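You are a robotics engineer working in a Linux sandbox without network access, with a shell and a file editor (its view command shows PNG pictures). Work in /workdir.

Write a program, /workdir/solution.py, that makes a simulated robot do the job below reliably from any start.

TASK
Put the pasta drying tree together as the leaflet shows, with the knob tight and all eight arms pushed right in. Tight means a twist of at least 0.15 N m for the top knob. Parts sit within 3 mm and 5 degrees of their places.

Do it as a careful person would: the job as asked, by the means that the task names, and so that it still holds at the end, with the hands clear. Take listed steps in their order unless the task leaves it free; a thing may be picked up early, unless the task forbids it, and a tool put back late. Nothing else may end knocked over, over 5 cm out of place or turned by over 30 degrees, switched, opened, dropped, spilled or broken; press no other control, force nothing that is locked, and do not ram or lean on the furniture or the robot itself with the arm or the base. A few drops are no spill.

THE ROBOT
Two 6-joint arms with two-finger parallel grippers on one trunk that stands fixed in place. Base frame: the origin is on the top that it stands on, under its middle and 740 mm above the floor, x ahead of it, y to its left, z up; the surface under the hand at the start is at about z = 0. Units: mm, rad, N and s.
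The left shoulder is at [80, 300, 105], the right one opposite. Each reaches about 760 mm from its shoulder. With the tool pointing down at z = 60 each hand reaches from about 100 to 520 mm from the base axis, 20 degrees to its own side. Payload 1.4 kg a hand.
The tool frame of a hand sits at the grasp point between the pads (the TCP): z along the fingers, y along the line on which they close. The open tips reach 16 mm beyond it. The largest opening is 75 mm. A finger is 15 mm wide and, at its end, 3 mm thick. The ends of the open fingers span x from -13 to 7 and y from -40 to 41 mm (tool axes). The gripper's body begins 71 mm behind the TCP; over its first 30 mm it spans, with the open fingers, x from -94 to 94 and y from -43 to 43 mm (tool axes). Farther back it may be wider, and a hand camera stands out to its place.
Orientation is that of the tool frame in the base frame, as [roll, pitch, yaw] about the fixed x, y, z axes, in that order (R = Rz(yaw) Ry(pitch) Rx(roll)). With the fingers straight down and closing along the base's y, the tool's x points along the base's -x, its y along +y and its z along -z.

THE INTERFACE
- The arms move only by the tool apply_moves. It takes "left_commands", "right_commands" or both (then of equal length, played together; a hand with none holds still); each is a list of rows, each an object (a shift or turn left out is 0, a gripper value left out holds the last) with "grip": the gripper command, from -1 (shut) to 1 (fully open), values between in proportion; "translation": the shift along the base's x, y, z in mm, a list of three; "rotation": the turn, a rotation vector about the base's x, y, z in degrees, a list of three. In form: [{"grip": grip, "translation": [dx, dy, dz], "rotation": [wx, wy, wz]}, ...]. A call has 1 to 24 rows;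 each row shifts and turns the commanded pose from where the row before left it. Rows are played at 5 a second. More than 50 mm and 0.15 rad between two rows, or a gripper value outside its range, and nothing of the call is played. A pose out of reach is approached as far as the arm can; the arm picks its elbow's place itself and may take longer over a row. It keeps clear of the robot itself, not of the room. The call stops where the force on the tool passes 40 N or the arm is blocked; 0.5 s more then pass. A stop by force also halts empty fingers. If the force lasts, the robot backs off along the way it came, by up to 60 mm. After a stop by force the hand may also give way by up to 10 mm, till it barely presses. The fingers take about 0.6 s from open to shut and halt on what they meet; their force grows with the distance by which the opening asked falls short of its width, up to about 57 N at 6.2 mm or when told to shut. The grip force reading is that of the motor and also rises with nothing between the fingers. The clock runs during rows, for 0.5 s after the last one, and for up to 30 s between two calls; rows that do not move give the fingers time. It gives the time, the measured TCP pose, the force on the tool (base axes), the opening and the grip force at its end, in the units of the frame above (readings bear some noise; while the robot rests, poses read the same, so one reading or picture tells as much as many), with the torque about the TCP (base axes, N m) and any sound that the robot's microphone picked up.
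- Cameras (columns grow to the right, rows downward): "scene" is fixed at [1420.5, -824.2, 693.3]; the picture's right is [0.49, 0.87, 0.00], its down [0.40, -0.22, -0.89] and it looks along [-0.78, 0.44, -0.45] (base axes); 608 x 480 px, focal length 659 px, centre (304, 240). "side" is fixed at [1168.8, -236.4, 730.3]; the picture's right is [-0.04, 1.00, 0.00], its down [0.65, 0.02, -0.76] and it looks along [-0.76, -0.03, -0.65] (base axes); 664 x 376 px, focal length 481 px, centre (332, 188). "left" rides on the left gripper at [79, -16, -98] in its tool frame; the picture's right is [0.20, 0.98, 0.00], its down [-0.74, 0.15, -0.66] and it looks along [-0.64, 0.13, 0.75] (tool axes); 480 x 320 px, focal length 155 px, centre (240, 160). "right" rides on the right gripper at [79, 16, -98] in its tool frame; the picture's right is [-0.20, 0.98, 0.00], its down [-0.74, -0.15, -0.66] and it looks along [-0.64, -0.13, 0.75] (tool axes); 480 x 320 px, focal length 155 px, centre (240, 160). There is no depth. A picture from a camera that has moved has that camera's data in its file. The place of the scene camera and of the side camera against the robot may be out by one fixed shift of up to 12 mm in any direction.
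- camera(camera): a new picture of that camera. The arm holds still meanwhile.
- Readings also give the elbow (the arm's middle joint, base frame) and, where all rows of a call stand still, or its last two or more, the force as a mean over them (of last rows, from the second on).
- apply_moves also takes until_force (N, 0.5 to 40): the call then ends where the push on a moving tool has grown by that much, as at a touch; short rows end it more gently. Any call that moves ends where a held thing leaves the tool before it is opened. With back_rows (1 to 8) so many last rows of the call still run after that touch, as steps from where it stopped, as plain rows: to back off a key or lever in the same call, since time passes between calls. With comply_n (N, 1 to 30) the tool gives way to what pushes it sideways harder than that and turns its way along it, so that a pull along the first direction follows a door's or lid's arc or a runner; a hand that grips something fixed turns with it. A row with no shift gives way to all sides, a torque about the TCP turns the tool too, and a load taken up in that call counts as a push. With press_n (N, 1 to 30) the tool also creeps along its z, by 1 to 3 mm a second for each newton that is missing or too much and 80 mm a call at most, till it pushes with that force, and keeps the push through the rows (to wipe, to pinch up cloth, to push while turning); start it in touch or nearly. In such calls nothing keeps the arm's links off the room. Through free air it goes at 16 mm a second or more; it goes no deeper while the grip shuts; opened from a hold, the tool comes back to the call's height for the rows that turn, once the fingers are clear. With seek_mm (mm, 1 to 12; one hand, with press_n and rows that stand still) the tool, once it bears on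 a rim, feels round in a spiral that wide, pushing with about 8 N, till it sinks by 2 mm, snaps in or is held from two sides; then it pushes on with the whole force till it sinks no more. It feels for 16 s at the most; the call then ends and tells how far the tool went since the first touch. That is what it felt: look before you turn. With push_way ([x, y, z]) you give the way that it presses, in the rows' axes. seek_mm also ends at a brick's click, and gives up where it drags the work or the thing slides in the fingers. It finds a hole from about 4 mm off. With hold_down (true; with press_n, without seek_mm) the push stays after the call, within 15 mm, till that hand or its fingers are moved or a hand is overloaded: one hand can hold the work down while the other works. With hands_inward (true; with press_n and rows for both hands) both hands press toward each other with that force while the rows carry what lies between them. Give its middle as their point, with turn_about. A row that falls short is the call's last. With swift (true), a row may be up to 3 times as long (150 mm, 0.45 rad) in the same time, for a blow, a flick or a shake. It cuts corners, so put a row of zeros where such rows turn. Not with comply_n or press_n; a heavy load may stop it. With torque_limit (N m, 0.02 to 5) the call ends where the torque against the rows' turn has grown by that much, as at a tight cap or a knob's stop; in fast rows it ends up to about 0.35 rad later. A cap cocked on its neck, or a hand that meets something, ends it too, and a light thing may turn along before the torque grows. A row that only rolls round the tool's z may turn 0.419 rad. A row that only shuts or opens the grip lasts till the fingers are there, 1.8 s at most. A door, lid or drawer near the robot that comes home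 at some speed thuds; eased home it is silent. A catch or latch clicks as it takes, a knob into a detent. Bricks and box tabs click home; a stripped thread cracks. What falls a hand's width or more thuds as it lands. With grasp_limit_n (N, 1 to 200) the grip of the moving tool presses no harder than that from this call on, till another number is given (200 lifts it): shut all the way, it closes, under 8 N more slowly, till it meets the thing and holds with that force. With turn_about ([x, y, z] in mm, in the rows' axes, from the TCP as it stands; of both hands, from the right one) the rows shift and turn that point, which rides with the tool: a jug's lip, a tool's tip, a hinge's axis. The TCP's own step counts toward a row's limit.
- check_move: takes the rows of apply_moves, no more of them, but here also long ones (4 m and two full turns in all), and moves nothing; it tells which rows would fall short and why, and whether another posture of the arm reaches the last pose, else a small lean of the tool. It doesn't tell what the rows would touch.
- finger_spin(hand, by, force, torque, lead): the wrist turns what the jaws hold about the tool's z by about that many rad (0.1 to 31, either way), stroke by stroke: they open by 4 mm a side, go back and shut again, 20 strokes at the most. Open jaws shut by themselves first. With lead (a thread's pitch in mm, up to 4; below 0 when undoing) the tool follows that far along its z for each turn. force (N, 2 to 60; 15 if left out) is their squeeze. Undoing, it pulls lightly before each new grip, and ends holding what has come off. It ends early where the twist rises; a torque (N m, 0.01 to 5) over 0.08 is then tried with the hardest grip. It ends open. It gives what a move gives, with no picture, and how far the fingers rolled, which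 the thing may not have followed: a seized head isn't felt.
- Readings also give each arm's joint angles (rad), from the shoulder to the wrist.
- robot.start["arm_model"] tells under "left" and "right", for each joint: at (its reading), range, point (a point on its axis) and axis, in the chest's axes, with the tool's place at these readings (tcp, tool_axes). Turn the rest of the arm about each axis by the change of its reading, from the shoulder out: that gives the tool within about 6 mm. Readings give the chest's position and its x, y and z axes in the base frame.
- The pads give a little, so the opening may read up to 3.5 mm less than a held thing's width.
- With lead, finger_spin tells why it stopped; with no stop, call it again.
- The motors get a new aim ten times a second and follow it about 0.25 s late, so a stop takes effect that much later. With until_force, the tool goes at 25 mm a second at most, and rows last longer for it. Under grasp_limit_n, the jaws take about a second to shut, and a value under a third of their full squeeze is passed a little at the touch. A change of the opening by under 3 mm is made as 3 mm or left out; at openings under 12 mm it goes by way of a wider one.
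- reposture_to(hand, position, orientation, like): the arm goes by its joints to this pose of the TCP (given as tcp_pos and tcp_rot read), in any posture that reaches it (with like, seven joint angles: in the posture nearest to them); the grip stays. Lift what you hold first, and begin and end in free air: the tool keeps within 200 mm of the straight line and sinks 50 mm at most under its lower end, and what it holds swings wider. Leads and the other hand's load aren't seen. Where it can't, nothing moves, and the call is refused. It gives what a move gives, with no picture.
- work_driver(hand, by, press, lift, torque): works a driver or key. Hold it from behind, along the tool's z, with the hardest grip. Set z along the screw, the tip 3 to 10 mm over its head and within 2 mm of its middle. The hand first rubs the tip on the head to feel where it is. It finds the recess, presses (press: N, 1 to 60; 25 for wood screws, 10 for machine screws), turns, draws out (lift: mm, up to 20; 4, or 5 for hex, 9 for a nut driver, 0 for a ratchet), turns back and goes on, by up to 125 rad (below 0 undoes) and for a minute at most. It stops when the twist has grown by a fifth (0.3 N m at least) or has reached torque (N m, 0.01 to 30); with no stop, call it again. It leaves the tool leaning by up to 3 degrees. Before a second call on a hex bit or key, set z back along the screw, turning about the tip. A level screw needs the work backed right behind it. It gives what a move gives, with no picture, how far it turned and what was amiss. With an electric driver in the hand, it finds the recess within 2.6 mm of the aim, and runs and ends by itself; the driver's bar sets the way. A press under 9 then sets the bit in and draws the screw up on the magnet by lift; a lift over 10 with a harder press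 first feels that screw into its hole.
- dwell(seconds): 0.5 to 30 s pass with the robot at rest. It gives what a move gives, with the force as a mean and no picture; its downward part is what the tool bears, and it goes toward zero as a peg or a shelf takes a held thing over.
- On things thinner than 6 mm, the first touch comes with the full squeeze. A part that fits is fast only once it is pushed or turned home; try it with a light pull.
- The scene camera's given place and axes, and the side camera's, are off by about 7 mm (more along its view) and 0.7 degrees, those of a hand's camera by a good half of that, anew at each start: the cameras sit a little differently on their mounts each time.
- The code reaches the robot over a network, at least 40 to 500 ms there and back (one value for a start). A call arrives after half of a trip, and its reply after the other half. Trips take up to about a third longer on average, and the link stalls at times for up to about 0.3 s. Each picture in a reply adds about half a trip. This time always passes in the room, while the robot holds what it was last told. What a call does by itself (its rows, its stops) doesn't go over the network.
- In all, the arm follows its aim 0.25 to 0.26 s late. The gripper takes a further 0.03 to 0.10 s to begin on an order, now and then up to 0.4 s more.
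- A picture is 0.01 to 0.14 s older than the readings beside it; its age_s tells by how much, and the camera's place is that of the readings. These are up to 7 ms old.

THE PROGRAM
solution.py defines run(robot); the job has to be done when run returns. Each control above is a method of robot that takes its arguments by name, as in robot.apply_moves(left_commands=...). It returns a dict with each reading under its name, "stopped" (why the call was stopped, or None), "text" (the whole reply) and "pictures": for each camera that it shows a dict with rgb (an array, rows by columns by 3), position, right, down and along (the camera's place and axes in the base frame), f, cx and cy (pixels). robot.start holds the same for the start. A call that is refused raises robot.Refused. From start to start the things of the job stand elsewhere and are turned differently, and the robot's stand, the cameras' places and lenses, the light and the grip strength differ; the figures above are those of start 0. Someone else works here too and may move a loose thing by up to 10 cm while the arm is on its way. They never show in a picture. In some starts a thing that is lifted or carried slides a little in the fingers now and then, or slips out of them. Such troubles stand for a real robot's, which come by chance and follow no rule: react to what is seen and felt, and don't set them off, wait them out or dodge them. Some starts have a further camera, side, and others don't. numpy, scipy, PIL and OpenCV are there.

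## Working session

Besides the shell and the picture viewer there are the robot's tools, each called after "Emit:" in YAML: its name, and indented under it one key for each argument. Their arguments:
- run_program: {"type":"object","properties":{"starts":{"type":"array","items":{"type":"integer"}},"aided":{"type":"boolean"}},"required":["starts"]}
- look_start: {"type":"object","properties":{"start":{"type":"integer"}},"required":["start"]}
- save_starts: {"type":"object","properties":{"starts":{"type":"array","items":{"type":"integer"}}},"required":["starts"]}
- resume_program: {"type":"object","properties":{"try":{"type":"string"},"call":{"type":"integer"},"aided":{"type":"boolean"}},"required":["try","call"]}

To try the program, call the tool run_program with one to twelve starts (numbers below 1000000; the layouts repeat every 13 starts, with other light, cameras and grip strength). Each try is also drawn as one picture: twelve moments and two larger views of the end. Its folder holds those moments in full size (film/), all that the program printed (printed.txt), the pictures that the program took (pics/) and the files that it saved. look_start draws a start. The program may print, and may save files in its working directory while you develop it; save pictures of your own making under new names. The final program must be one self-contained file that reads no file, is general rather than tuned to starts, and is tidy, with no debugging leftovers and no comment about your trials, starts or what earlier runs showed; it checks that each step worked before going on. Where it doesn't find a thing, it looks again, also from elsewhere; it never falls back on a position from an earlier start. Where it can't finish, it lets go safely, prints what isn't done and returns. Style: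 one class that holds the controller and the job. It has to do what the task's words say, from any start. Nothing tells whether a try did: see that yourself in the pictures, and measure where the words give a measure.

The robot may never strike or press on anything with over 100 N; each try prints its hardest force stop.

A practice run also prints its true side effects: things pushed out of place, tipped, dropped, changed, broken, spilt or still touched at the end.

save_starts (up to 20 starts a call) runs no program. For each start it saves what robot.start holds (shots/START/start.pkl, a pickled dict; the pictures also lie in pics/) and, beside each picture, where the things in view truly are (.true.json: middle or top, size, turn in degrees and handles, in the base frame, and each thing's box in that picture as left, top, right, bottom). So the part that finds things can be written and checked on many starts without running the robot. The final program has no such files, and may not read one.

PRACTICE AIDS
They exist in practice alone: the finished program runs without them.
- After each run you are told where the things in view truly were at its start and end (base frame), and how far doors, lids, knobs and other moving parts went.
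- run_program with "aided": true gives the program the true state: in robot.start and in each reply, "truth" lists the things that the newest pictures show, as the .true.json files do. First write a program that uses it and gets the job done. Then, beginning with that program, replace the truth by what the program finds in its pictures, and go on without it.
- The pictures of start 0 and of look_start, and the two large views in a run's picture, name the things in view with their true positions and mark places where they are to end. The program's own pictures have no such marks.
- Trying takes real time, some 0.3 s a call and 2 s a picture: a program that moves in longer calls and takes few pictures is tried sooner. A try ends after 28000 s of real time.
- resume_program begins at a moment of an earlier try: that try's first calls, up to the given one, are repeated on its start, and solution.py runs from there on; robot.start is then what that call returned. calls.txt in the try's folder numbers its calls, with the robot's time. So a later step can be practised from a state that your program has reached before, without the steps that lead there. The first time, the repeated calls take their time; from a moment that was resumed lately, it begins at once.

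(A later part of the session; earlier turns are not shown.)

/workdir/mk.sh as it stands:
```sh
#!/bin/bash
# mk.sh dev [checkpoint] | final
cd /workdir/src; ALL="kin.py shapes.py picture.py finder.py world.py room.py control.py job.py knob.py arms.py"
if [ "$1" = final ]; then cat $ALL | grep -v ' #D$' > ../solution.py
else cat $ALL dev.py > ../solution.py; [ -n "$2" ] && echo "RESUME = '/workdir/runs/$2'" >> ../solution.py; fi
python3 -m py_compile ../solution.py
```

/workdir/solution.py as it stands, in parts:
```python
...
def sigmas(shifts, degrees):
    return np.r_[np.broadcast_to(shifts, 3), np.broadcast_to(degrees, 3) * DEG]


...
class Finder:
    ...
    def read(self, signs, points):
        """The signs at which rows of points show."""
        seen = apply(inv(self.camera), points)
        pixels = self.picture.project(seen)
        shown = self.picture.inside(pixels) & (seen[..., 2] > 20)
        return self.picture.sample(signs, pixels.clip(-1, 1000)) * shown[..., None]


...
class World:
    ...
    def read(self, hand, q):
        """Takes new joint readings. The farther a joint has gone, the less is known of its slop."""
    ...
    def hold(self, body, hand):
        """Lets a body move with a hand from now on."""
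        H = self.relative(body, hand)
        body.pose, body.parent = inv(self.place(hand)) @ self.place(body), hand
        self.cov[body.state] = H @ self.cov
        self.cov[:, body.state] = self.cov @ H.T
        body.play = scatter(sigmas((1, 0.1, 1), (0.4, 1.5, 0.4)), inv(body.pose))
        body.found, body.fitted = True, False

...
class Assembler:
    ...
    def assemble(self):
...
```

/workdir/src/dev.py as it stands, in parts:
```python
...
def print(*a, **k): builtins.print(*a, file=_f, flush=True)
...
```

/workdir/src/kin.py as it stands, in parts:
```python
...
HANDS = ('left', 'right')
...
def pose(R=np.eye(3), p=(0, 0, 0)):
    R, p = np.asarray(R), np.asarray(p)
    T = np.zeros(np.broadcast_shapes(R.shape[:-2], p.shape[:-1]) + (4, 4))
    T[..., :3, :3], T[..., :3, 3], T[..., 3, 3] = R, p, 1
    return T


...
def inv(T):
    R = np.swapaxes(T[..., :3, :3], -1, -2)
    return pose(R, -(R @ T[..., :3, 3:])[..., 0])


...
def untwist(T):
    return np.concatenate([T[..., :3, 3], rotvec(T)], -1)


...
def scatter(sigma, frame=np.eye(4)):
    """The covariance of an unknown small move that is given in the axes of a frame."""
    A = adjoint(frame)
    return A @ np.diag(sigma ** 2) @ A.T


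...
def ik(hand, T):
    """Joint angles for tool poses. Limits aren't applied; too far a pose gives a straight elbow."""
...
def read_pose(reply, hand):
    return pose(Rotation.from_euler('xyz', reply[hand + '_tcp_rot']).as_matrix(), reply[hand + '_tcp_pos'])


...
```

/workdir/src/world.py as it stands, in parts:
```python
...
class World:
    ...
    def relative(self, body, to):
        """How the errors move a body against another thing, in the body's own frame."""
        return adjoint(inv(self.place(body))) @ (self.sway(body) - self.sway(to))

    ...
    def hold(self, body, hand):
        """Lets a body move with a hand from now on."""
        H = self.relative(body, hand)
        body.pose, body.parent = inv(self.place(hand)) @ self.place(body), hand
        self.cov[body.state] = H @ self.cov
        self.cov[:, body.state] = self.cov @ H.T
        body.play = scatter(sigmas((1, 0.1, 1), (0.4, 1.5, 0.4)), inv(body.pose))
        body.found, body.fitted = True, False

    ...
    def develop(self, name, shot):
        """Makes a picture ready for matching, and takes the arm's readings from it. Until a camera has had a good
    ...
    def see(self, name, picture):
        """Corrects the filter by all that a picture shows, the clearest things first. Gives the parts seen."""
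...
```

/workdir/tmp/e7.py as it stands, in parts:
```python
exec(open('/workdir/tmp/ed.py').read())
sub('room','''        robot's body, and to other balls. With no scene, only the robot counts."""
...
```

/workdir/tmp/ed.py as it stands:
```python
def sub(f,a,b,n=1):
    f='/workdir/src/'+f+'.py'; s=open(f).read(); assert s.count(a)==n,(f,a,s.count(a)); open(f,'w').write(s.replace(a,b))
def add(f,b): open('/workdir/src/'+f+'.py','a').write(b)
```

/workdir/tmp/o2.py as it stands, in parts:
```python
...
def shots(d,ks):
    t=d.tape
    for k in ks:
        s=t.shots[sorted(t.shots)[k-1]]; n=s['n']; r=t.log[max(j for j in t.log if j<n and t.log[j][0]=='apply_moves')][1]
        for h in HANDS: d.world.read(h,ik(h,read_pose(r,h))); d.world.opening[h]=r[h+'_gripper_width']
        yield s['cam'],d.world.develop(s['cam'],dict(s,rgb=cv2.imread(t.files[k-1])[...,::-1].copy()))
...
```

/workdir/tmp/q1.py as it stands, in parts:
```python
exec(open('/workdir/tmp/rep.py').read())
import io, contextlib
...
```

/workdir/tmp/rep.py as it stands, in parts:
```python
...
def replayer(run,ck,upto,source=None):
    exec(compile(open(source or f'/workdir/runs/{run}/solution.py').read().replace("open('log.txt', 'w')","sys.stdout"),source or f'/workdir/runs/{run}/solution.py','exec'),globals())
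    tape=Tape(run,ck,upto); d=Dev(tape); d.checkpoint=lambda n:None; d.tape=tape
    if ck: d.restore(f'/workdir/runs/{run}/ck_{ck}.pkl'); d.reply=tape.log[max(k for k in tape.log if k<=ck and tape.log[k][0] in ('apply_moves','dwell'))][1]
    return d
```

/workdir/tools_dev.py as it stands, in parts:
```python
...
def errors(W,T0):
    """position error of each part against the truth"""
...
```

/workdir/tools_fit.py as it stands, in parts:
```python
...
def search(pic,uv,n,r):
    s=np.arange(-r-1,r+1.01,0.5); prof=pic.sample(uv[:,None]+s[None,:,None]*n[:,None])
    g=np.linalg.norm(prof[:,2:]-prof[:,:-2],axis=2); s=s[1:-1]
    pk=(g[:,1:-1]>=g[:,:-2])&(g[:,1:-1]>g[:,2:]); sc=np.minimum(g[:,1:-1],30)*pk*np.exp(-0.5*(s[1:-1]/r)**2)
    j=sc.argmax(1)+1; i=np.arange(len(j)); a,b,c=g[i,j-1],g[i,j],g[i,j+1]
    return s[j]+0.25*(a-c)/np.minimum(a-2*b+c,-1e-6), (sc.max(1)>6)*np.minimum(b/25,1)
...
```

View /workdir/tmp/m.png

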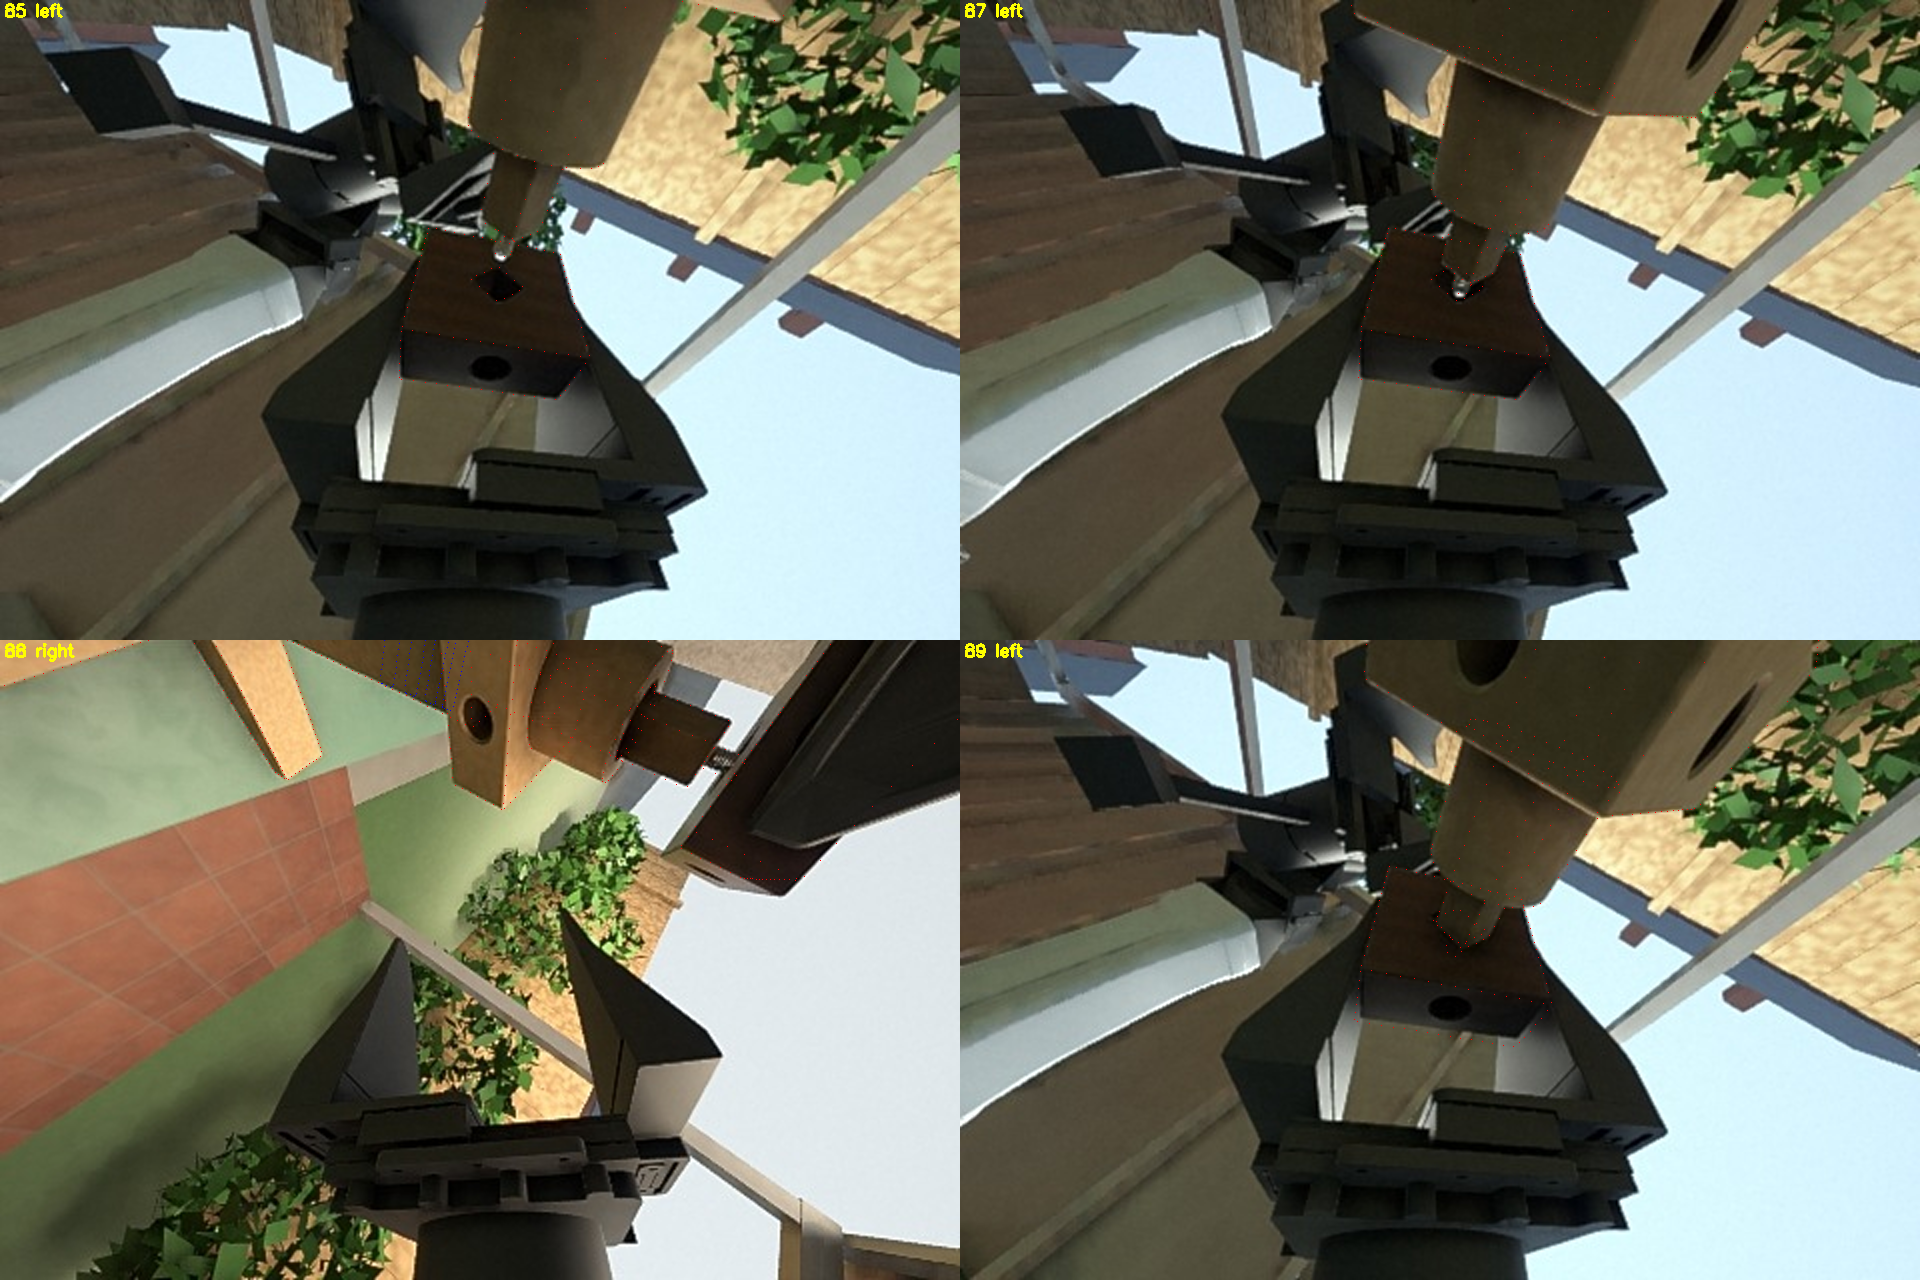

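```bash
cd /workdir; cat > tmp/q2.py <<'EOF'
import glob,re
for f in sorted(glob.glob('/workdir/runs/04[1-3]_*/log.txt')+glob.glob('/workdir/runs/039_*/log.txt')):
    hand=part=None; 
    for l in open(f):
        m=re.search(r"MATE (.*?) \['(\w+)'",l)
        if m: part,hand=m.groups()
        m=re.search(r"PLANT (\w+) ",l)
        if m: part,hand='dowel',m.group(1)
        if 'STEP' in l or 'SEATED' in l or 'PLANTED' in l: hand=None
        m=re.search(r"event (\w+) nudged ([a-z ]+?) \(",l)
        if m and hand and m.group(2)==part: print(f.split('/')[3],'OWN  ' if m.group(1)==hand else 'OTHER',re.sub(r'np.float64|  +',' ',l.strip())[:150])
EOF
python3 tmp/q2.py
```

```text
039_start28 OWN   [646 #180 t=1592] event right nudged dowel (0.12, 217) (1.0, 100) [ 0.31 3.78 0.49 -3.01 0.2 0.13]
039_start28 OWN   [806 #223 t=1949] event left nudged dowel (0.4, 259) (0.92, 240) [-0.59 3.41 1.44 0.41 -0.34 -0.59]
039_start28 OTHER [993 #282 t=2356] event left nudged dowel (0.57, 197) (0.92, 204) [-0.66 3.19 -1.65 -2.36 -0.42 0.05]
039_start29 OWN   [244 #80 t=472] event right nudged dark hub (0.59, 338) (0.77, 278) [-0.05 -0.81 -4.04 7.39 0. -0.53]
039_start29 OTHER [245 #81 t=472] event left nudged dark hub (0.38, 159) (0.87, 169) [ 0.04 2.32 3.09 -5.9 -0.84 -0.45]
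039_start29 OWN   [256 #84 t=494] event right nudged dark hub (0.59, 253) (0.89, 256) [-0.08 -1.14 0.51 -1.74 0.14 -0.26]
039_start30 OWN   [86 #36 t=201] event right nudged upper foot (0.31, 524) (0.9, 552) [-0.67 -1.57 3.45 -2.48 6.88 0.12]
039_start30 OTHER [616 #173 t=1512] event right nudged dowel (0.55, 165) (0.96, 166) [ 0.58 -2.12 -2.75 1.73 0.29 -0.08]
039_start31 OWN   [533 #147 t=1276] event left nudged dowel (0.38, 266) (0.89, 240) [ -2.99 -1.17 -12.8 0.72 -2.3 0.05]
039_start31 OTHER [724 #208 t=1654] event left nudged dowel (0.16, 254) (0.91, 242) [-0.58 0.37 -1.16 -0.57 -0.39 0.08]
039_start32 OTHER [963 #314 t=2240] event left nudged dowel (0.58, 295) (0.92, 293) [-0.91 1.83 -1.47 -1.43 -0.56 0.04]
039_start32 OTHER [967 #316 t=2247] event left nudged dowel (0.56, 294) (0.91, 285) [-1.57 3.26 -4.33 -2.68 -1.03 0.07]
039_start32 OTHER [971 #318 t=2252] event left nudged dowel (0.51, 295) (0.85, 297) [-1.07 1.99 -0.57 -1.55 -0.65 0.04]
039_start34 OTHER [830 #224 t=1652] event left nudged dowel (0.43, 198) (0.75, 196) [ 9.12 -11.82 12.56 5.32 5.17 0.64]
039_start35 OWN   [909 #261 t=1956] event left nudged dowel (0.52, 104) (0.77, 106) [ 7.09 3.83 14.01 -1.11 4.13 -0.4 ]
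039_start35 OWN   [1049 #311 t=2213] event right nudged dowel (0.59, 138) (0.93, 130) [ 0.13 2.42 0.37 -1.78 0.09 0.04]
039_start37 OTHER [759 #226 t=1614] event right nudged dowel (0.17, 92) (0.83, 93) [ 1.65 -3.78 4.16 1.13 1.07 0.38]
039_start37 OWN   [860 #267 t=1809] event right nudged dowel (0.56, 287) (1.0, 279) [-1.8 7.63 -6.85 0.11 -1.35 -1.29]
039_start37 OWN   [864 #269 t=1821] event right nudged dowel (0.27, 252) (0.99, 250) [ 0.48 2.47 1.31 -1.83 0.32 0.03]
041_start40 OTHER [823 #231 t=1941] event right nudged dowel (0.48, 224) (0.89, 223) [-3.05 -3.59 -8.11 2.94 -2.01 -0.13]
041_start41 OTHER [805 #218 t=1583] event right nudged dowel (0.47, 223) (0.95, 225) [-0.29 1.75 -0.64 -1.46 -0.19 0.07]
041_start46 OTHER [794 #223 t=1764] event right nudged dowel (0.52, 168) (0.97, 165) [-2.36 -3.35 -5.16 2.37 -1.57 -0. ]
041_start46 OTHER [864 #249 t=1917] event left nudged dowel (0.59, 148) (0.83, 150) [ 0.28 2.97 -0.22 -1.67 0.17 -0.09]
041_start47 OWN   [770 #213 t=1793] event right nudged dowel (0.58, 159) (0.97, 139) [ 0.35 4.27 0.69 -3.28 0.23 0.14]
041_start48 OTHER [1105 #375 t=2588] event left nudged dowel (0.2, 201) (0.89, 211) [-1.33 0.24 -2.29 -0.01 -0.87 -0. ]
041_start48 OTHER [1105 #375 t=2588] event left nudged dowel (0.37, 110) (0.98, 97) [ 0.32 3.97 0.28 -0.32 0.16 -0.46]
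041_start50 OWN   [762 #227 t=1693] event right nudged dowel (0.42, 135) (0.99, 125) [ 0.78 -2.82 0.68 1.91 0.49 -0. ]
042_start39 OWN   [82 #28 t=168] event right nudged upper foot (0.37, 539) (0.95, 540) [-1.59 0.85 6.08 1. 7.82 -0.66]
042_start39 OWN   [942 #291 t=1934] event right nudged dowel (0.25, 269) (0.92, 270) [ 0.44 -3.23 0.8 -1.84 0.25 1.06]
042_start39 OTHER [983 #305 t=2014] event left nudged dowel (0.56, 274) (0.87, 262) [-0.31 -0.64 -3.59 -1.05 -0.64 0.03]
042_start42 OTHER [285 #104 t=528] event left nudged dark hub (0.58, 169) (0.87, 147) [ 2.03 1.15 2.75 3.11 -0.61 -0.37]
042_start42 OWN   [288 #105 t=533] event right nudged dark hub (0.34, 259) (0.88, 272) [-1.88 -1.12 -6.06 -3.03 -5.97 0.07]
042_start42 OTHER [293 #108 t=539] event left nudged dark hub (0.18, 165) (0.91, 141) [2. 0.72 5.76 2.5 5.67 0.77]
042_start44 OWN   [676 #209 t=1603] event right nudged dowel (0.48, 334) (0.99, 336) [ 0.51 2.69 0.81 -2.16 0.29 0.15]
042_start44 OTHER [677 #210 t=1603] event left nudged dowel (0.24, 247) (0.79, 257) [ 4.42 -5.32 8.03 2.75 2.66 0.13]
042_start44 OTHER [770 #246 t=1815] event right nudged dowel (0.53, 252) (1.0, 253) [-2.5 5.04 -4.55 -3.65 -1.59 -0.01]
042_start44 OWN   [773 #247 t=1820] event left nudged dowel (0.48, 301) (0.87, 291) [-1.64 -2.85 -0.05 1.75 -0.98 0.09]
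042_start53 OTHER [779 #224 t=1612] event right nudged dowel (0.6, 457) (0.86, 481) [ 0.01 -2.55 -4.65 3.1 -0.58 -0.1 ]
042_start53 OTHER [786 #226 t=1629] event right nudged dowel (0.28, 477) (0.82, 498) [-0.12 -5.34 -5.61 3.63 1.82 0.62]
042_start53 OTHER [791 #228 t=1645] event right nudged dowel (0.4, 508) (0.86, 520) [-0.13 -3.16 -3.11 3.1 2.13 1.1 ]
042_start53 OTHER [810 #236 t=1674] event right nudged dowel (0.29, 518) (0.81, 489) [ 0.67 -6.88 -2.25 5.01 -0.14 0.76]
042_start53 OTHER [816 #238 t=1682] event right nudged dowel (0.32, 498) (0.8, 471) [ 1.25 -4.35 -2.35 3.17 -0.41 1.95]
042_start53 OTHER [1051 #328 t=2131] event left nudged dowel (0.5, 165) (0.76, 106) [ 0.21 -3. 0.65 -0.54 0.14 0.59]
042_start53 OTHER [1067 #334 t=2151] event left nudged dowel (0.52, 163) (0.83, 98) [ 0.12 -3.14 0.34 -0.25 0.07 0.55]
042_start53 OTHER [1092 #342 t=2211] event left nudged dowel (0.53, 161) (0.82, 168) [ 1.9 0.38 2.55 -0.24 1.2 -0. ]
042_start53 OTHER [1211 #392 t=2544] event right nudged dowel (0.57, 311) (0.81, 318) [ 0.38 -0.77 -2.54 0.71 0.22 -0.03]
042_start53 OTHER [1216 #394 t=2560] event right nudged dowel (0.29, 321) (0.84, 325) [-0.77 -0.76 -3.19 0.65 -0.5 -0.05]
042_start53 OTHER [1221 #396 t=2577] event right nudged dowel (0.59, 329) (0.84, 328) [-0.94 -2.24 -1.96 1.09 -0.61 0.07]
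042_start53 OTHER [1224 #398 t=2583] event right nudged dowel (0.56, 339) (0.8, 332) [-0.69 -2.11 -1.62 1.06 -0.45 0.05]
042_start53 OTHER [1249 #410 t=2633] event right nudged dowel (0.54, 315) (0.83, 315) [-0.75 -1.3 -1.94 0.22 -0.5 0.15]
042_start53 OTHER [1254 #412 t=2649] event right nudged dowel (0.56, 321) (0.81, 322) [-0.06 -1.55 -0.63 0.42 -0.05 0.14]
042_start53 OWN   [1304 #437 t=2742] event left nudged dowel (0.45, 187) (1.0, 218) [ 5.36 13.47 9.51 1.34 3.29 -2.48]
042_start53 OTHER [1305 #438 t=2742] event right nudged dowel (0.57, 291) (0.86, 289) [-0.78 -1.49 -0.06 0.66 -0.48 0.09]
042_start53 OTHER [1311 #440 t=2761] event right nudged dowel (0.16, 284) (0.95, 264) [-2.28 1.49 -2.67 -1.08 -1.42 0.04]
042_start53 OTHER [1311 #440 t=2761] event right nudged dowel (0.37, 180) (0.8, 166) [ 2.33 1.59 3.14 -0.23 1.43 -0.17]
042_start53 OTHER [1311 #440 t=2761] event right nudged dowel (0.58, 238) (0.77, 195) [ 0.2 0.39 6.55 1.6 0.9 -0.22]
042_start53 OTHER [1311 #440 t=2761] event right nudged dowel (0.5, 132) (0.85, 151) [ 2.41 2.28 3.49 -0.57 1.5 -0.14]
042_start53 OTHER [1316 #442 t=2778] event right nudged dowel (0.57, 282) (0.81, 284) [-0.81 -1.52 3.46 0.44 -0.44 0.16]
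042_start53 OWN   [1323 #443 t=2798] event left nudged dowel (0.53, 301) (0.83, 305) [-0.31 3.4 0.66 -3.21 -1.39 0.58]
042_start53 OWN   [1350 #457 t=2845] event left nudged dowel (0.32, 370) (0.94, 376) [ -7.04 -14.58 -14.17 8.24 -5.35 1.5 ]
042_start53 OWN   [1350 #457 t=2845] event left nudged dowel (0.34, 142) (0.94, 165) [ -1.3 19.88 -10.43 -5.27 -1.35 -1.23]
042_start90 OTHER [1309 #403 t=2511] event right nudged dowel (0.37, 194) (0.9, 179) [ 0.26 2.3 0.34 -1.38 0.16 -0.05]
042_start90 OTHER [1309 #403 t=2511] event right nudged dowel (0.54, 190) (0.94, 173) [-1.44 -1.2 -2.88 1.13 -0.93 -0.09]
042_start90 OTHER [1309 #403 t=2511] event right nudged dowel (0.6, 108) (0.77, 118) [-0.24 -1.47 -2.3 -0.75 -0.14 0.34]
042_start90 OTHER [1387 #431 t=2612] event right nudged dowel (0.49, 166) (0.9, 159) [ 0.23 1.28 0.28 -0.46 0.14 -0.09]
042_start90 OTHER [1387 #431 t=2612] event right nudged dowel (0.47, 199) (0.96, 163) [-1.96 -1.64 -3.97 1.25 -1.28 -0.03]
042_start90 OTHER [1387 #431 t=2612] event right nudged dowel (0.44, 94) (0.75, 111) [-0.9 -0.32 -1.92 -0.92 -0.56 0.32]
043_start52 OTHER [739 #211 t=1887] event left nudged dowel (0.2, 198) (0.91, 168) [ 2.02 4.17 2.42 0.86 1.24 -0.97]
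043_start52 OWN   [1092 #346 t=2762] event right nudged dowel (0.36, 448) (0.98, 432) [ 0.26 -1.59 0.81 0.99 0.14 -0.03]
043_start54 OWN   [859 #263 t=1996] event left nudged dowel (0.35, 507) (0.9, 530) [ 1.42 4.76 1.43 -3.16 0.91 0.02]
043_start55 OWN   [868 #237 t=1863] event right nudged dowel (0.47, 275) (0.78, 273) [-1.78 -1.97 -3.68 1.7 -1.14 -0.08]
043_start58 OTHER [301 #98 t=580] event left nudged dark hub (0.51, 555) (0.88, 527) [-0.38 -2.76 -0.09 -0.45 0.1 -0.5 ]
043_start59 OTHER [595 #169 t=1438] event right nudged dowel (0.5, 373) (0.99, 368) [-0.19 -1.48 -1.12 1.46 -0.12 -0.14]
043_start59 OWN   [744 #224 t=1833] event left nudged dowel (0.41, 433) (0.87, 428) [ 0.01 -2.26 -0.06 1.57 -0. -0.01]
043_start59 OTHER [849 #261 t=2031] event left nudged dowel (0.41, 111) (0.84, 147) [ 0.46 -0.49 0.32 0.46 0.26 -0.03]
043_start59 OTHER [849 #261 t=2031] event left nudged dowel (0.29, 146) (0.95, 146) [ 2.44 1.89 -1.4 -0.93 1.47 -0.12]
043_start59 OTHER [849 #261 t=2031] event left nudged dowel (0.28, 80) (0.97, 94) [-1.77 -0.38 -2.36 -0.15 -1.1 -0.15]
043_start59 OWN   [924 #288 t=2157] event right nudged dowel (0.48, 332) (0.91, 163) [ 0.11 0.08 -0.03 0.04 -0.01 0.16]
043_start59 OWN   [930 #290 t=2177] event right nudged dowel (0.6, 373) (0.85, 380) [ 0.85 1.56 1.33 0.72 0.49 -0.45]
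043_start59 OTHER [931 #291 t=2177] event left nudged dowel (0.34, 137) (0.95, 140) [ 1.8 -0.93 -1.5 0.06 1.08 -0. ]
043_start59 OTHER [931 #291 t=2177] event left nudged dowel (0.5, 172) (0.95, 159) [-1.39 1.57 -9. -1.14 -1.02 0.17]
043_start60 OTHER [330 #127 t=743] event left nudged knob (0.59, 155) (0.76, 153) [-0.05 0.08 -0.48 1.94 -1.26 -0.1 ]
043_start61 OWN   [129 #48 t=287] event right nudged pale hub (0.48, 229) (0.92, 329) [-0.15 -1.88 -2.68 -3.29 0.24 0.22]
043_start61 OTHER [259 #88 t=532] event right nudged dark hub (0.41, 284) (0.91, 200) [-5.61 0.99 -2.08 4.52 -0.44 -1.95]
043_start61 OWN   [262 #89 t=538] event left nudged dark hub (0.45, 258) (0.81, 258) [ 2.72 0.25 3.19 -1.72 1.16 1.66]
043_start61 OTHER [263 #90 t=538] event right nudged dark hub (0.49, 216) (0.94, 212) [-0.69 0.9 -4.41 3.82 -1.12 -3.21]
043_start61 OTHER [269 #92 t=550] event right nudged dark hub (0.49, 157) (0.93, 139) [-2.37 0.94 -1.92 3.95 0.18 -3.68]
043_start61 OTHER [281 #96 t=570] event right nudged dark hub (0.36, 184) (0.79, 193) [ 1.47 0.92 -3.22 5.45 0.65 -1. ]
043_start61 OTHER [865 #255 t=1806] event left nudged dowel (0.49, 132) (0.9, 135) [-0.16 -1.3 -7.63 0.5 -1.68 -0.08]
043_start61 OWN   [984 #312 t=2058] event right nudged dowel (0.31, 93) (0.98, 93) [-0.05 1.21 -4.77 -0.69 -0.09 -0.03]
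043_start61 OWN   [1067 #353 t=2222] event right nudged dowel (0.27, 169) (0.95, 157) [-0.46 -3. -1.18 2.39 -0.3 -0.09]
043_start62 OTHER [737 #234 t=1656] event right nudged dowel (0.57, 109) (0.99, 117) [ 0.81 3.41 1.56 -2.6 0.49 0.16]
043_start62 OTHER [749 #240 t=1677] event right nudged dowel (0.57, 373) (0.75, 376) [ 0.97 -0.98 1.52 0.4 0.63 0.07]
043_start62 OTHER [757 #244 t=1693] event right nudged dowel (0.59, 153) (0.81, 155) [-0.34 -2.48 -0.92 1.96 -0.21 -0.07]
043_start62 OTHER [904 #296 t=2046] event left nudged dowel (0.59, 235) (0.81, 233) [ 7.37 7.58 15.3 -3.95 4.47 -0.24]
043_start62 OTHER [910 #298 t=2058] event left nudged dowel (0.43, 91) (0.86, 161) [ 0.23 0.16 0.09 -0.64 0.13 0.1 ]
043_start62 OTHER [910 #298 t=2058] event left nudged dowel (0.42, 205) (0.85, 220) [10.63 7.93 15.33 -4.97 6.1 0.02]
043_start62 OTHER [914 #300 t=2065] event left nudged dowel (0.29, 116) (0.87, 157) [ 1.16 -0.25 1.79 0.16 0.73 -0.04]
043_start62 OTHER [988 #336 t=2199] event left nudged dowel (0.12, 460) (0.82, 477) [ 2.68 -29.13 1.91 -1.19 1.05 5.06]
043_start62 OTHER [988 #336 t=2199] event left nudged dowel (0.36, 172) (0.86, 202) [-1.06 0.65 -2.03 0.76 -0.77 -0.3 ]
043_start62 OTHER [988 #336 t=2199] event left nudged dowel (0.46, 206) (0.86, 252) [ 5.65 5.43 21.96 -3.37 3.83 -0.06]
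043_start62 OTHER [994 #338 t=2209] event left nudged dowel (0.2, 429) (0.92, 432) [ 0.94 -0.15 -1.8 0.11 0.56 -0.01]
043_start62 OTHER [994 #338 t=2209] event left nudged dowel (0.42, 89) (0.9, 122) [ 0.89 0.67 0.35 0.28 0.5 -0.08]
043_start62 OTHER [994 #338 t=2209] event left nudged dowel (0.04, 198) (0.89, 217) [10.04 5.53 14.19 -2.54 5.78 -0.5 ]
043_start62 OTHER [998 #340 t=2216] event left nudged dowel (0.28, 433) (0.86, 473) [ 0.67 -24.94 -1.47 -0.18 -0.05 4.01]
043_start62 OTHER [998 #340 t=2216] event left nudged dowel (0.26, 70) (0.92, 93) [-0.41 -2.96 -1.2 1.4 -0.28 0.12]
043_start62 OTHER [998 #340 t=2216] event left nudged dowel (0.08, 179) (0.84, 178) [ 6.84 8.97 1.82 -4.19 3.65 -0.68]
043_start62 OTHER [1002 #342 t=2223] event left nudged dowel (0.07, 217) (0.81, 211) [ 4.67 4.43 7.68 -2.33 3.05 -0.2 ]
043_start63 OTHER [245 #82 t=582] event left nudged dark hub (0.56, 262) (0.8, 263) [-4.54 2.67 -0.27 -0.42 -1.43 0.55]
043_start63 OTHER [655 #193 t=1605] event left nudged dowel (0.35, 415) (0.92, 399) [-0.57 -3.04 -0.67 2.28 -0.29 -0.08]
043_start63 OTHER [708 #211 t=1725] event right nudged dowel (0.58, 296) (0.99, 309) [ 0.91 1.66 1.92 -1.39 0.57 0.09]
```

```bash
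cd /workdir; ls runs/042_start42/ck_* runs/043_start63/ck_* runs/039_start29/ck_* | sed 's/.*runs.//' | tr '\n' ' '; cat > tmp/q3.py <<'EOF'
exec(open('/workdir/tmp/rep.py').read())
RUN,ck,upto,tilt=sys.argv[1],int(sys.argv[2]),int(sys.argv[3]),sys.argv[4]
src=open(f'/workdir/runs/{RUN}/solution.py').read()
assert 'sigmas((1, 0.1, 1), (0.4, 1.5, 0.4))' in src
open(f'/workdir/tmp/q3_{RUN}.py','w').write(src.replace('sigmas((1, 0.1, 1), (0.4, 1.5, 0.4))',f'sigmas((1, 0.1, 1), ({tilt}, 1.5, {tilt}))'))
d=replayer(RUN,ck,upto,f'/workdir/tmp/q3_{RUN}.py')
try: d.assemble()
except Stop as e: print('stop',e)
EOF
for t in 0.2; do ./py tmp/q3.py 043_start61 218 300 $t 2>&1 | sed 's/np.float64//g; s/  */ /g' | tail -n 14 | cut -c1-170; done
```

```text
039_start29/ck_1042.pkl 039_start29/ck_136.pkl 039_start29/ck_181.pkl 039_start29/ck_217.pkl 039_start29/ck_261.pkl 039_start29/ck_300.pkl 039_start29/ck_32.pkl 039_start29/ck_48.pkl 039_start29/ck_574.pkl 039_start29/ck_615.pkl 039_start29/ck_658.pkl 039_start29/ck_664.pkl 039_start29/ck_728.pkl 039_start29/ck_805.pkl 039_start29/ck_85.pkl 039_start29/ck_862.pkl 039_start29/ck_920.pkl 039_start29/ck_982.pkl 042_start42/ck_1032.pkl 042_start42/ck_1043.pkl 042_start42/ck_1103.pkl 042_start42/ck_1165.pkl 042_start42/ck_129.pkl 042_start42/ck_181.pkl 042_start42/ck_220.pkl 042_start42/ck_256.pkl 042_start42/ck_266.pkl 042_start42/ck_32.pkl 042_start42/ck_321.pkl 042_start42/ck_370.pkl 042_start42/ck_40.pkl 042_start42/ck_660.pkl 042_start42/ck_711.pkl 042_start42/ck_75.pkl 042_start42/ck_751.pkl 042_start42/ck_814.pkl 042_start42/ck_895.pkl 042_start42/ck_964.pkl 043_start63/ck_110.pkl 043_start63/ck_165.pkl 043_start63/ck_211.pkl 043_start63/ck_245.pkl 043_start63/ck_292.pkl 043_start63/ck_32.pkl 043_start63/ck_47.pkl 043_start63/ck_476.pkl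 043_start63/ck_529.pkl 043_start63/ck_581.pkl 043_start63/ck_623.pkl 043_start63/ck_671.pkl 043_start63/ck_70.pkl 043_start63/ck_746.pkl 043_start63/ck_811.pkl 043_start63/ck_872.pkl 043_start63/ck_930.pkl [218 #0 t=0] STEP fit the dark hub 1
[218 #0 t=0] FETCH dark hub direct inf left detour 13.4 (5.3, 'right', array([346.87, 195.8 , 29. ]))
[218 #0 t=0] TAKE right dark hub [ -5.14 -0. 19.13 169.16 0. 61.57] [-82.24 13.56 134.39 55.79 -33.17 51.41]
[222 #1 t=462] hover [ 0.08 0.02 0.04 0. -0.03 -0.02] [0.37 0.25 0.45 0.2 0.18 0.2 ]
[225 #2 t=467] at grasp [-1.55 0.39 1.83 -0.04 -0.36 -0.72]
[228 #3 t=471] lifted 57.7 [-0.6 -0.09 -0.11 0.18 0.17 -0.07] [0.44 0.26 0.58 0.42 0.8 0.28]
[233 #4 t=489] put dark hub [-1.62 -0.14 -0.47 0.12 0.32 -0.27]
[236 #5 t=492] FETCH dark hub direct 0.0 left detour inf None
[236 #5 t=492] TAKE left dark hub [ 0. 0. 13. 132.72 -0. 121.62] [-16.75 18.62 104.42 52.34 -1.91 -22.21]
[241 #6 t=504] hover [ 1.87 0.33 -0.25 -0. 0.02 0.2 ] [0.57 0.52 0.58 0.42 0.15 0.15]
[244 #7 t=508] at grasp [ 1.15 1.15 -1.99 -0.29 0.09 -0.09]
[247 #8 t=512] lifted 57.4 [ 0.99 -0.21 -4.33 -0.4 0.15 0.21] [0.66 0.32 0.56 0.35 0.29 0.3 ]
stop (251, 'check_move', 'apply_moves')
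```

```bash
cd /workdir; cat > tmp/q3.py <<'EOF'
exec(open('/workdir/tmp/rep.py').read())
import io, contextlib
RUN,ck,first,last,name=sys.argv[1],int(sys.argv[2]),int(sys.argv[3]),int(sys.argv[4]),sys.argv[5]
d=replayer(RUN,ck,first)
try: d.assemble()
except Stop as e: pass
W=d.world; part=W.part[name]; t=d.tape; P0=part.pose.copy()
keep=(W.cov.copy(),{h:W.errors[h].copy() for h in HANDS},[b.pose.copy() for b in W.bodies],dict(W.joints))
for tilt in (0.4,0.25,0.15):
    W.cov=keep[0].copy(); W.errors={h:keep[1][h].copy() for h in HANDS}; W.joints=dict(keep[3])
    for b,p in zip(W.bodies,keep[2]): b.pose=p.copy()
    part.play=scatter(sigmas((1,0.1,1),(tilt,1.5,tilt)),inv(part.pose)); print('TILT',tilt)
    for n in range(first+1,last):
        kind,r=t.log[n]
        if kind=='apply_moves':
            for h in HANDS: W.read(h,ik(h,read_pose(r,h)))
        if kind=='camera':
            cam=t.shots[n]['cam']; s=dict(t.shots[n],rgb=cv2.imread(t.files[t.order[n]])[...,::-1].copy())
            W.see(cam,W.develop(cam,s)); print('R',n,cam,W.fits.get(part),untwist(part.pose@inv(P0))*U,[e[:2] for e in W.events])
EOF
(./py tmp/q3.py 042_start42 266 278 300 'dark hub' > tmp/q3b.txt 2>&1 &); ./py tmp/q3.py 043_start61 218 253 290 'dark hub' 2>&1 | sed 's/np.float64//g; s/  */ /g' | grep -v '^\[' | cut -c1-170; sleep 5;  sed 's/np.float64//g; s/  */ /g' tmp/q3b.txt | cut -c1-170
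```

```text
TILT 0.4
R 258 left (0.85, 293) [ 0.2 -0.07 -0.46 -0.01 -0.11 0.08] []
R 259 right (0.84, 238) [-2.37 -0.08 -6.23 -0.95 0.25 4.69] [('nudged', 'dark hub')]
R 262 left (0.78, 292) [ 1.63 -0.59 -6.15 -0.36 -1.99 5.3 ] [('nudged', 'dark hub')]
R 263 right (0.91, 137) [-3.33 -0.85 -4. -3.04 0.21 7.14] [('nudged', 'dark hub')]
R 268 left (0.76, 300) [ 1.53 -0.67 -4.78 -0.12 -1.54 4.35] [('nudged', 'dark hub')]
R 269 right (0.63, 237) [ 1.53 -0.67 -4.78 -0.12 -1.54 4.34] []
R 274 left (0.75, 277) [ 1.21 -0.62 -4.58 -0.04 -1.58 4.22] []
R 275 right (0.66, 482) [ 1.21 -0.63 -4.56 -0.04 -1.58 4.22] []
R 280 left (0.78, 284) [ 1.17 -0.65 -4.5 0.05 -1.48 4.14] []
R 281 right (0.74, 501) [ 1.19 -0.66 -4.47 0.05 -1.49 4.14] []
R 284 left (0.76, 293) [ 1.02 -0.68 -4.39 0.1 -1.48 4.15] [('nudged', 'pale hub')]
R 285 right (0.77, 532) [-0.37 -1.24 -1.6 1.28 0.27 -0.08] [('nudged', 'dark hub'), ('nudged', 'collar')]
TILT 0.25
R 258 left (0.85, 293) [ 0.09 -0.05 -0.21 -0. -0.13 0.07] []
R 259 right (0.87, 247) [-2.03 0.07 -0.51 0.4 0.38 4.21] [('nudged', 'dark hub')]
R 262 left (0.65, 238) [-1.42 -0.84 -0.09 0.3 0.38 3.98] []
R 263 right (0.6, 187) [-1.8 -0.88 0.1 0.35 0.52 4.15] []
R 268 left (0.61, 241) [-1.68 -1.07 0.14 0.29 0.52 4.12] []
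R 269 right (0.49, 308) [-1.69 -1.06 0.16 0.29 0.53 4.1 ] []
R 274 left (0.67, 227) [-1.89 -1.02 0.41 0.24 0.57 4.02] []
R 275 right (0.77, 505) [-0.04 -1.01 -1.12 0.86 0.83 0.64] [('nudged', 'dark hub')]
R 280 left (0.81, 265) [ 0.11 -0.62 -0.89 0.96 0.94 0.63] []
R 281 right (0.72, 490) [ 0.19 -0.67 -1.14 0.98 0.79 0.46] []
R 284 left (0.84, 278) [-0.06 -0.54 -0.93 0.89 0.81 0.49] []
R 285 right (0.61, 535) [-0.21 -0.49 -0.86 0.71 0.76 0.28] []
TILT 0.15
R 258 left (0.85, 293) [ 0.08 -0.05 -0.2 -0. -0.14 0.07] []
R 259 right (0.27, 206) [ 0.07 -0.06 -0.19 0. -0.14 0.07] []
R 262 left (0.85, 248) [ 0.14 -0.05 -0.28 0.03 -0.14 0.14] []
R 263 right (0.39, 218) [ 0.12 -0.06 -0.27 0.03 -0.14 0.14] []
R 268 left (0.82, 258) [ 0.17 -0.07 -0.36 0.03 -0.15 0.17] []
R 269 right (0.6, 445) [ 0.16 -0.08 -0.37 0.03 -0.15 0.17] []
R 274 left (0.83, 261) [ 0.01 -0.05 -0.35 0.03 -0.14 0.17] []
R 275 right (0.77, 503) [-0.09 -0.11 -0.3 0.23 -0.05 0.29] []
R 280 left (0.79, 263) [-0.11 -0.11 -0.28 0.22 -0.03 0.31] []
R 281 right (0.7, 503) [-0.08 -0.13 -0.36 0.28 -0.01 0.32] []
R 284 left (0.82, 275) [-0.27 -0.11 -0.25 0.26 0. 0.33] []
R 285 right (0.72, 540) [-0.31 -0.1 -0.29 0.2 -0.03 0.26] []
[266 #0 t=0] STEP fit the dark hub 1
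TILT 0.4
R 279 left None [ 0. -0. -0. -0. 0. -0.] []
R 284 right (0.65, 369) [ 0.04 -0.04 -0.04 0.04 0.06 0.08] []
R 285 left (0.86, 142) [-0.32 -0.2 -0.77 3.27 5.21 -1.49] [('nudged', 'dark hub')]
R 288 right (0.88, 270) [ 1.48 -0.81 5.41 1.16 11.06 1.13] [('nudged', 'dark hub')]
R 289 left (0.71, 245) [ 1.48 -0.81 5.4 1.15 11.06 1.13] []
R 292 right (0.86, 268) [ 1.41 -0.81 5.42 1.18 11.02 1.2 ] []
R 293 left (0.92, 141) [-0.5 -0.7 -0.43 2.72 5.45 -1.06] [('nudged', 'dark hub')]
TILT 0.25
R 279 left None [-0. -0. -0. -0. 0. 0.] []
R 284 right (0.65, 369) [ 0.04 -0.05 -0.04 0.06 0.07 0.08] []
R 285 left (0.83, 148) [-0.46 -0.25 -0.69 2.88 5.44 -1.51] [('nudged', 'dark hub')]
R 288 right (0.89, 270) [ 1.47 -0.79 5.4 1.21 11.03 1.05] [('nudged', 'dark hub')]
R 289 left (0.71, 246) [ 1.47 -0.79 5.39 1.2 11.03 1.05] []
R 292 right (0.86, 268) [ 1.41 -0.79 5.41 1.2 11.01 1.14] []
R 293 left (0.94, 146) [-0.42 -0.69 -0.6 2.76 5.63 -0.59] [('nudged', 'dark hub')]
TILT 0.15
R 279 left None [ 0. -0. -0. -0. 0. 0.] []
R 284 right (0.65, 369) [ 0.04 -0.04 -0.04 0.04 0.06 0.08] []
R 285 left (0.67, 147) [ 0.04 -0.04 -0.04 0.04 0.06 0.08] []
R 288 right (0.67, 369) [ 0.08 -0.05 -0.05 0.08 0.16 0.11] []
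R 289 left (0.75, 243) [ 0.08 -0.05 -0.06 0.08 0.16 0.11] []
R 292 right (0.61, 370) [ 0.06 -0.08 -0.01 0.11 0.2 0.15] []
R 293 left (0.77, 147) [-0.6 -0.24 -0.36 1.28 7.1 -0.34] [('nudged', 'dark hub')]
```

```bash
cd /workdir; python3 - <<'EOF'
exec(open('/workdir/tmp/ed.py').read())
sub('world.py','''        """Lets a body move with a hand from now on."""
        H = self.relative(body, hand)
''','''        """Lets a body move with a hand from now on. A hub's broad faces can slide on the pads, but hardly tilt."""
        H, tilt = self.relative(body, hand), 0.15 if 'hub' in body.name else 0.4
''')
sub('world.py','(0.4, 1.5, 0.4)), inv(body.pose))','(tilt, 1.5, tilt)), inv(body.pose))')
EOF
git -C /workdir status 2>/dev/null | head -1; ./mk.sh dev; grep -n "tilt" src/world.py; cp -r src bak/src_044
```

```text
Traceback (most recent call last):
  File "<stdin>", line 2, in <module>
  File "<string>", line 2, in sub
FileNotFoundError: [Errno 2] No such file or directory: '/workdir/src/world.py.py'
```

```bash
cd /workdir; python3 - <<'EOF'
exec(open('/workdir/tmp/ed.py').read())
sub('world','''        """Lets a body move with a hand from now on."""
        H = self.relative(body, hand)
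''','''        """Lets a body move with a hand from now on. A hub's broad faces can slide on the pads, but hardly tilt."""
        H, tilt = self.relative(body, hand), 0.15 if 'hub' in body.name else 0.4
''')
sub('world','(0.4, 1.5, 0.4)), inv(body.pose))','(tilt, 1.5, tilt)), inv(body.pose))')
EOF
./mk.sh dev; grep -n "tilt" src/world.py; rm -r bak/src_044; cp -r src bak/src_044
```

```text
155:        """Lets a body move with a hand from now on. A hub's broad faces can slide on the pads, but hardly tilt."""
156:        H, tilt = self.relative(body, hand), 0.15 if 'hub' in body.name else 0.4
160:        body.play = scatter(sigmas((1, 0.1, 1), (tilt, 1.5, tilt)), inv(body.pose))
```

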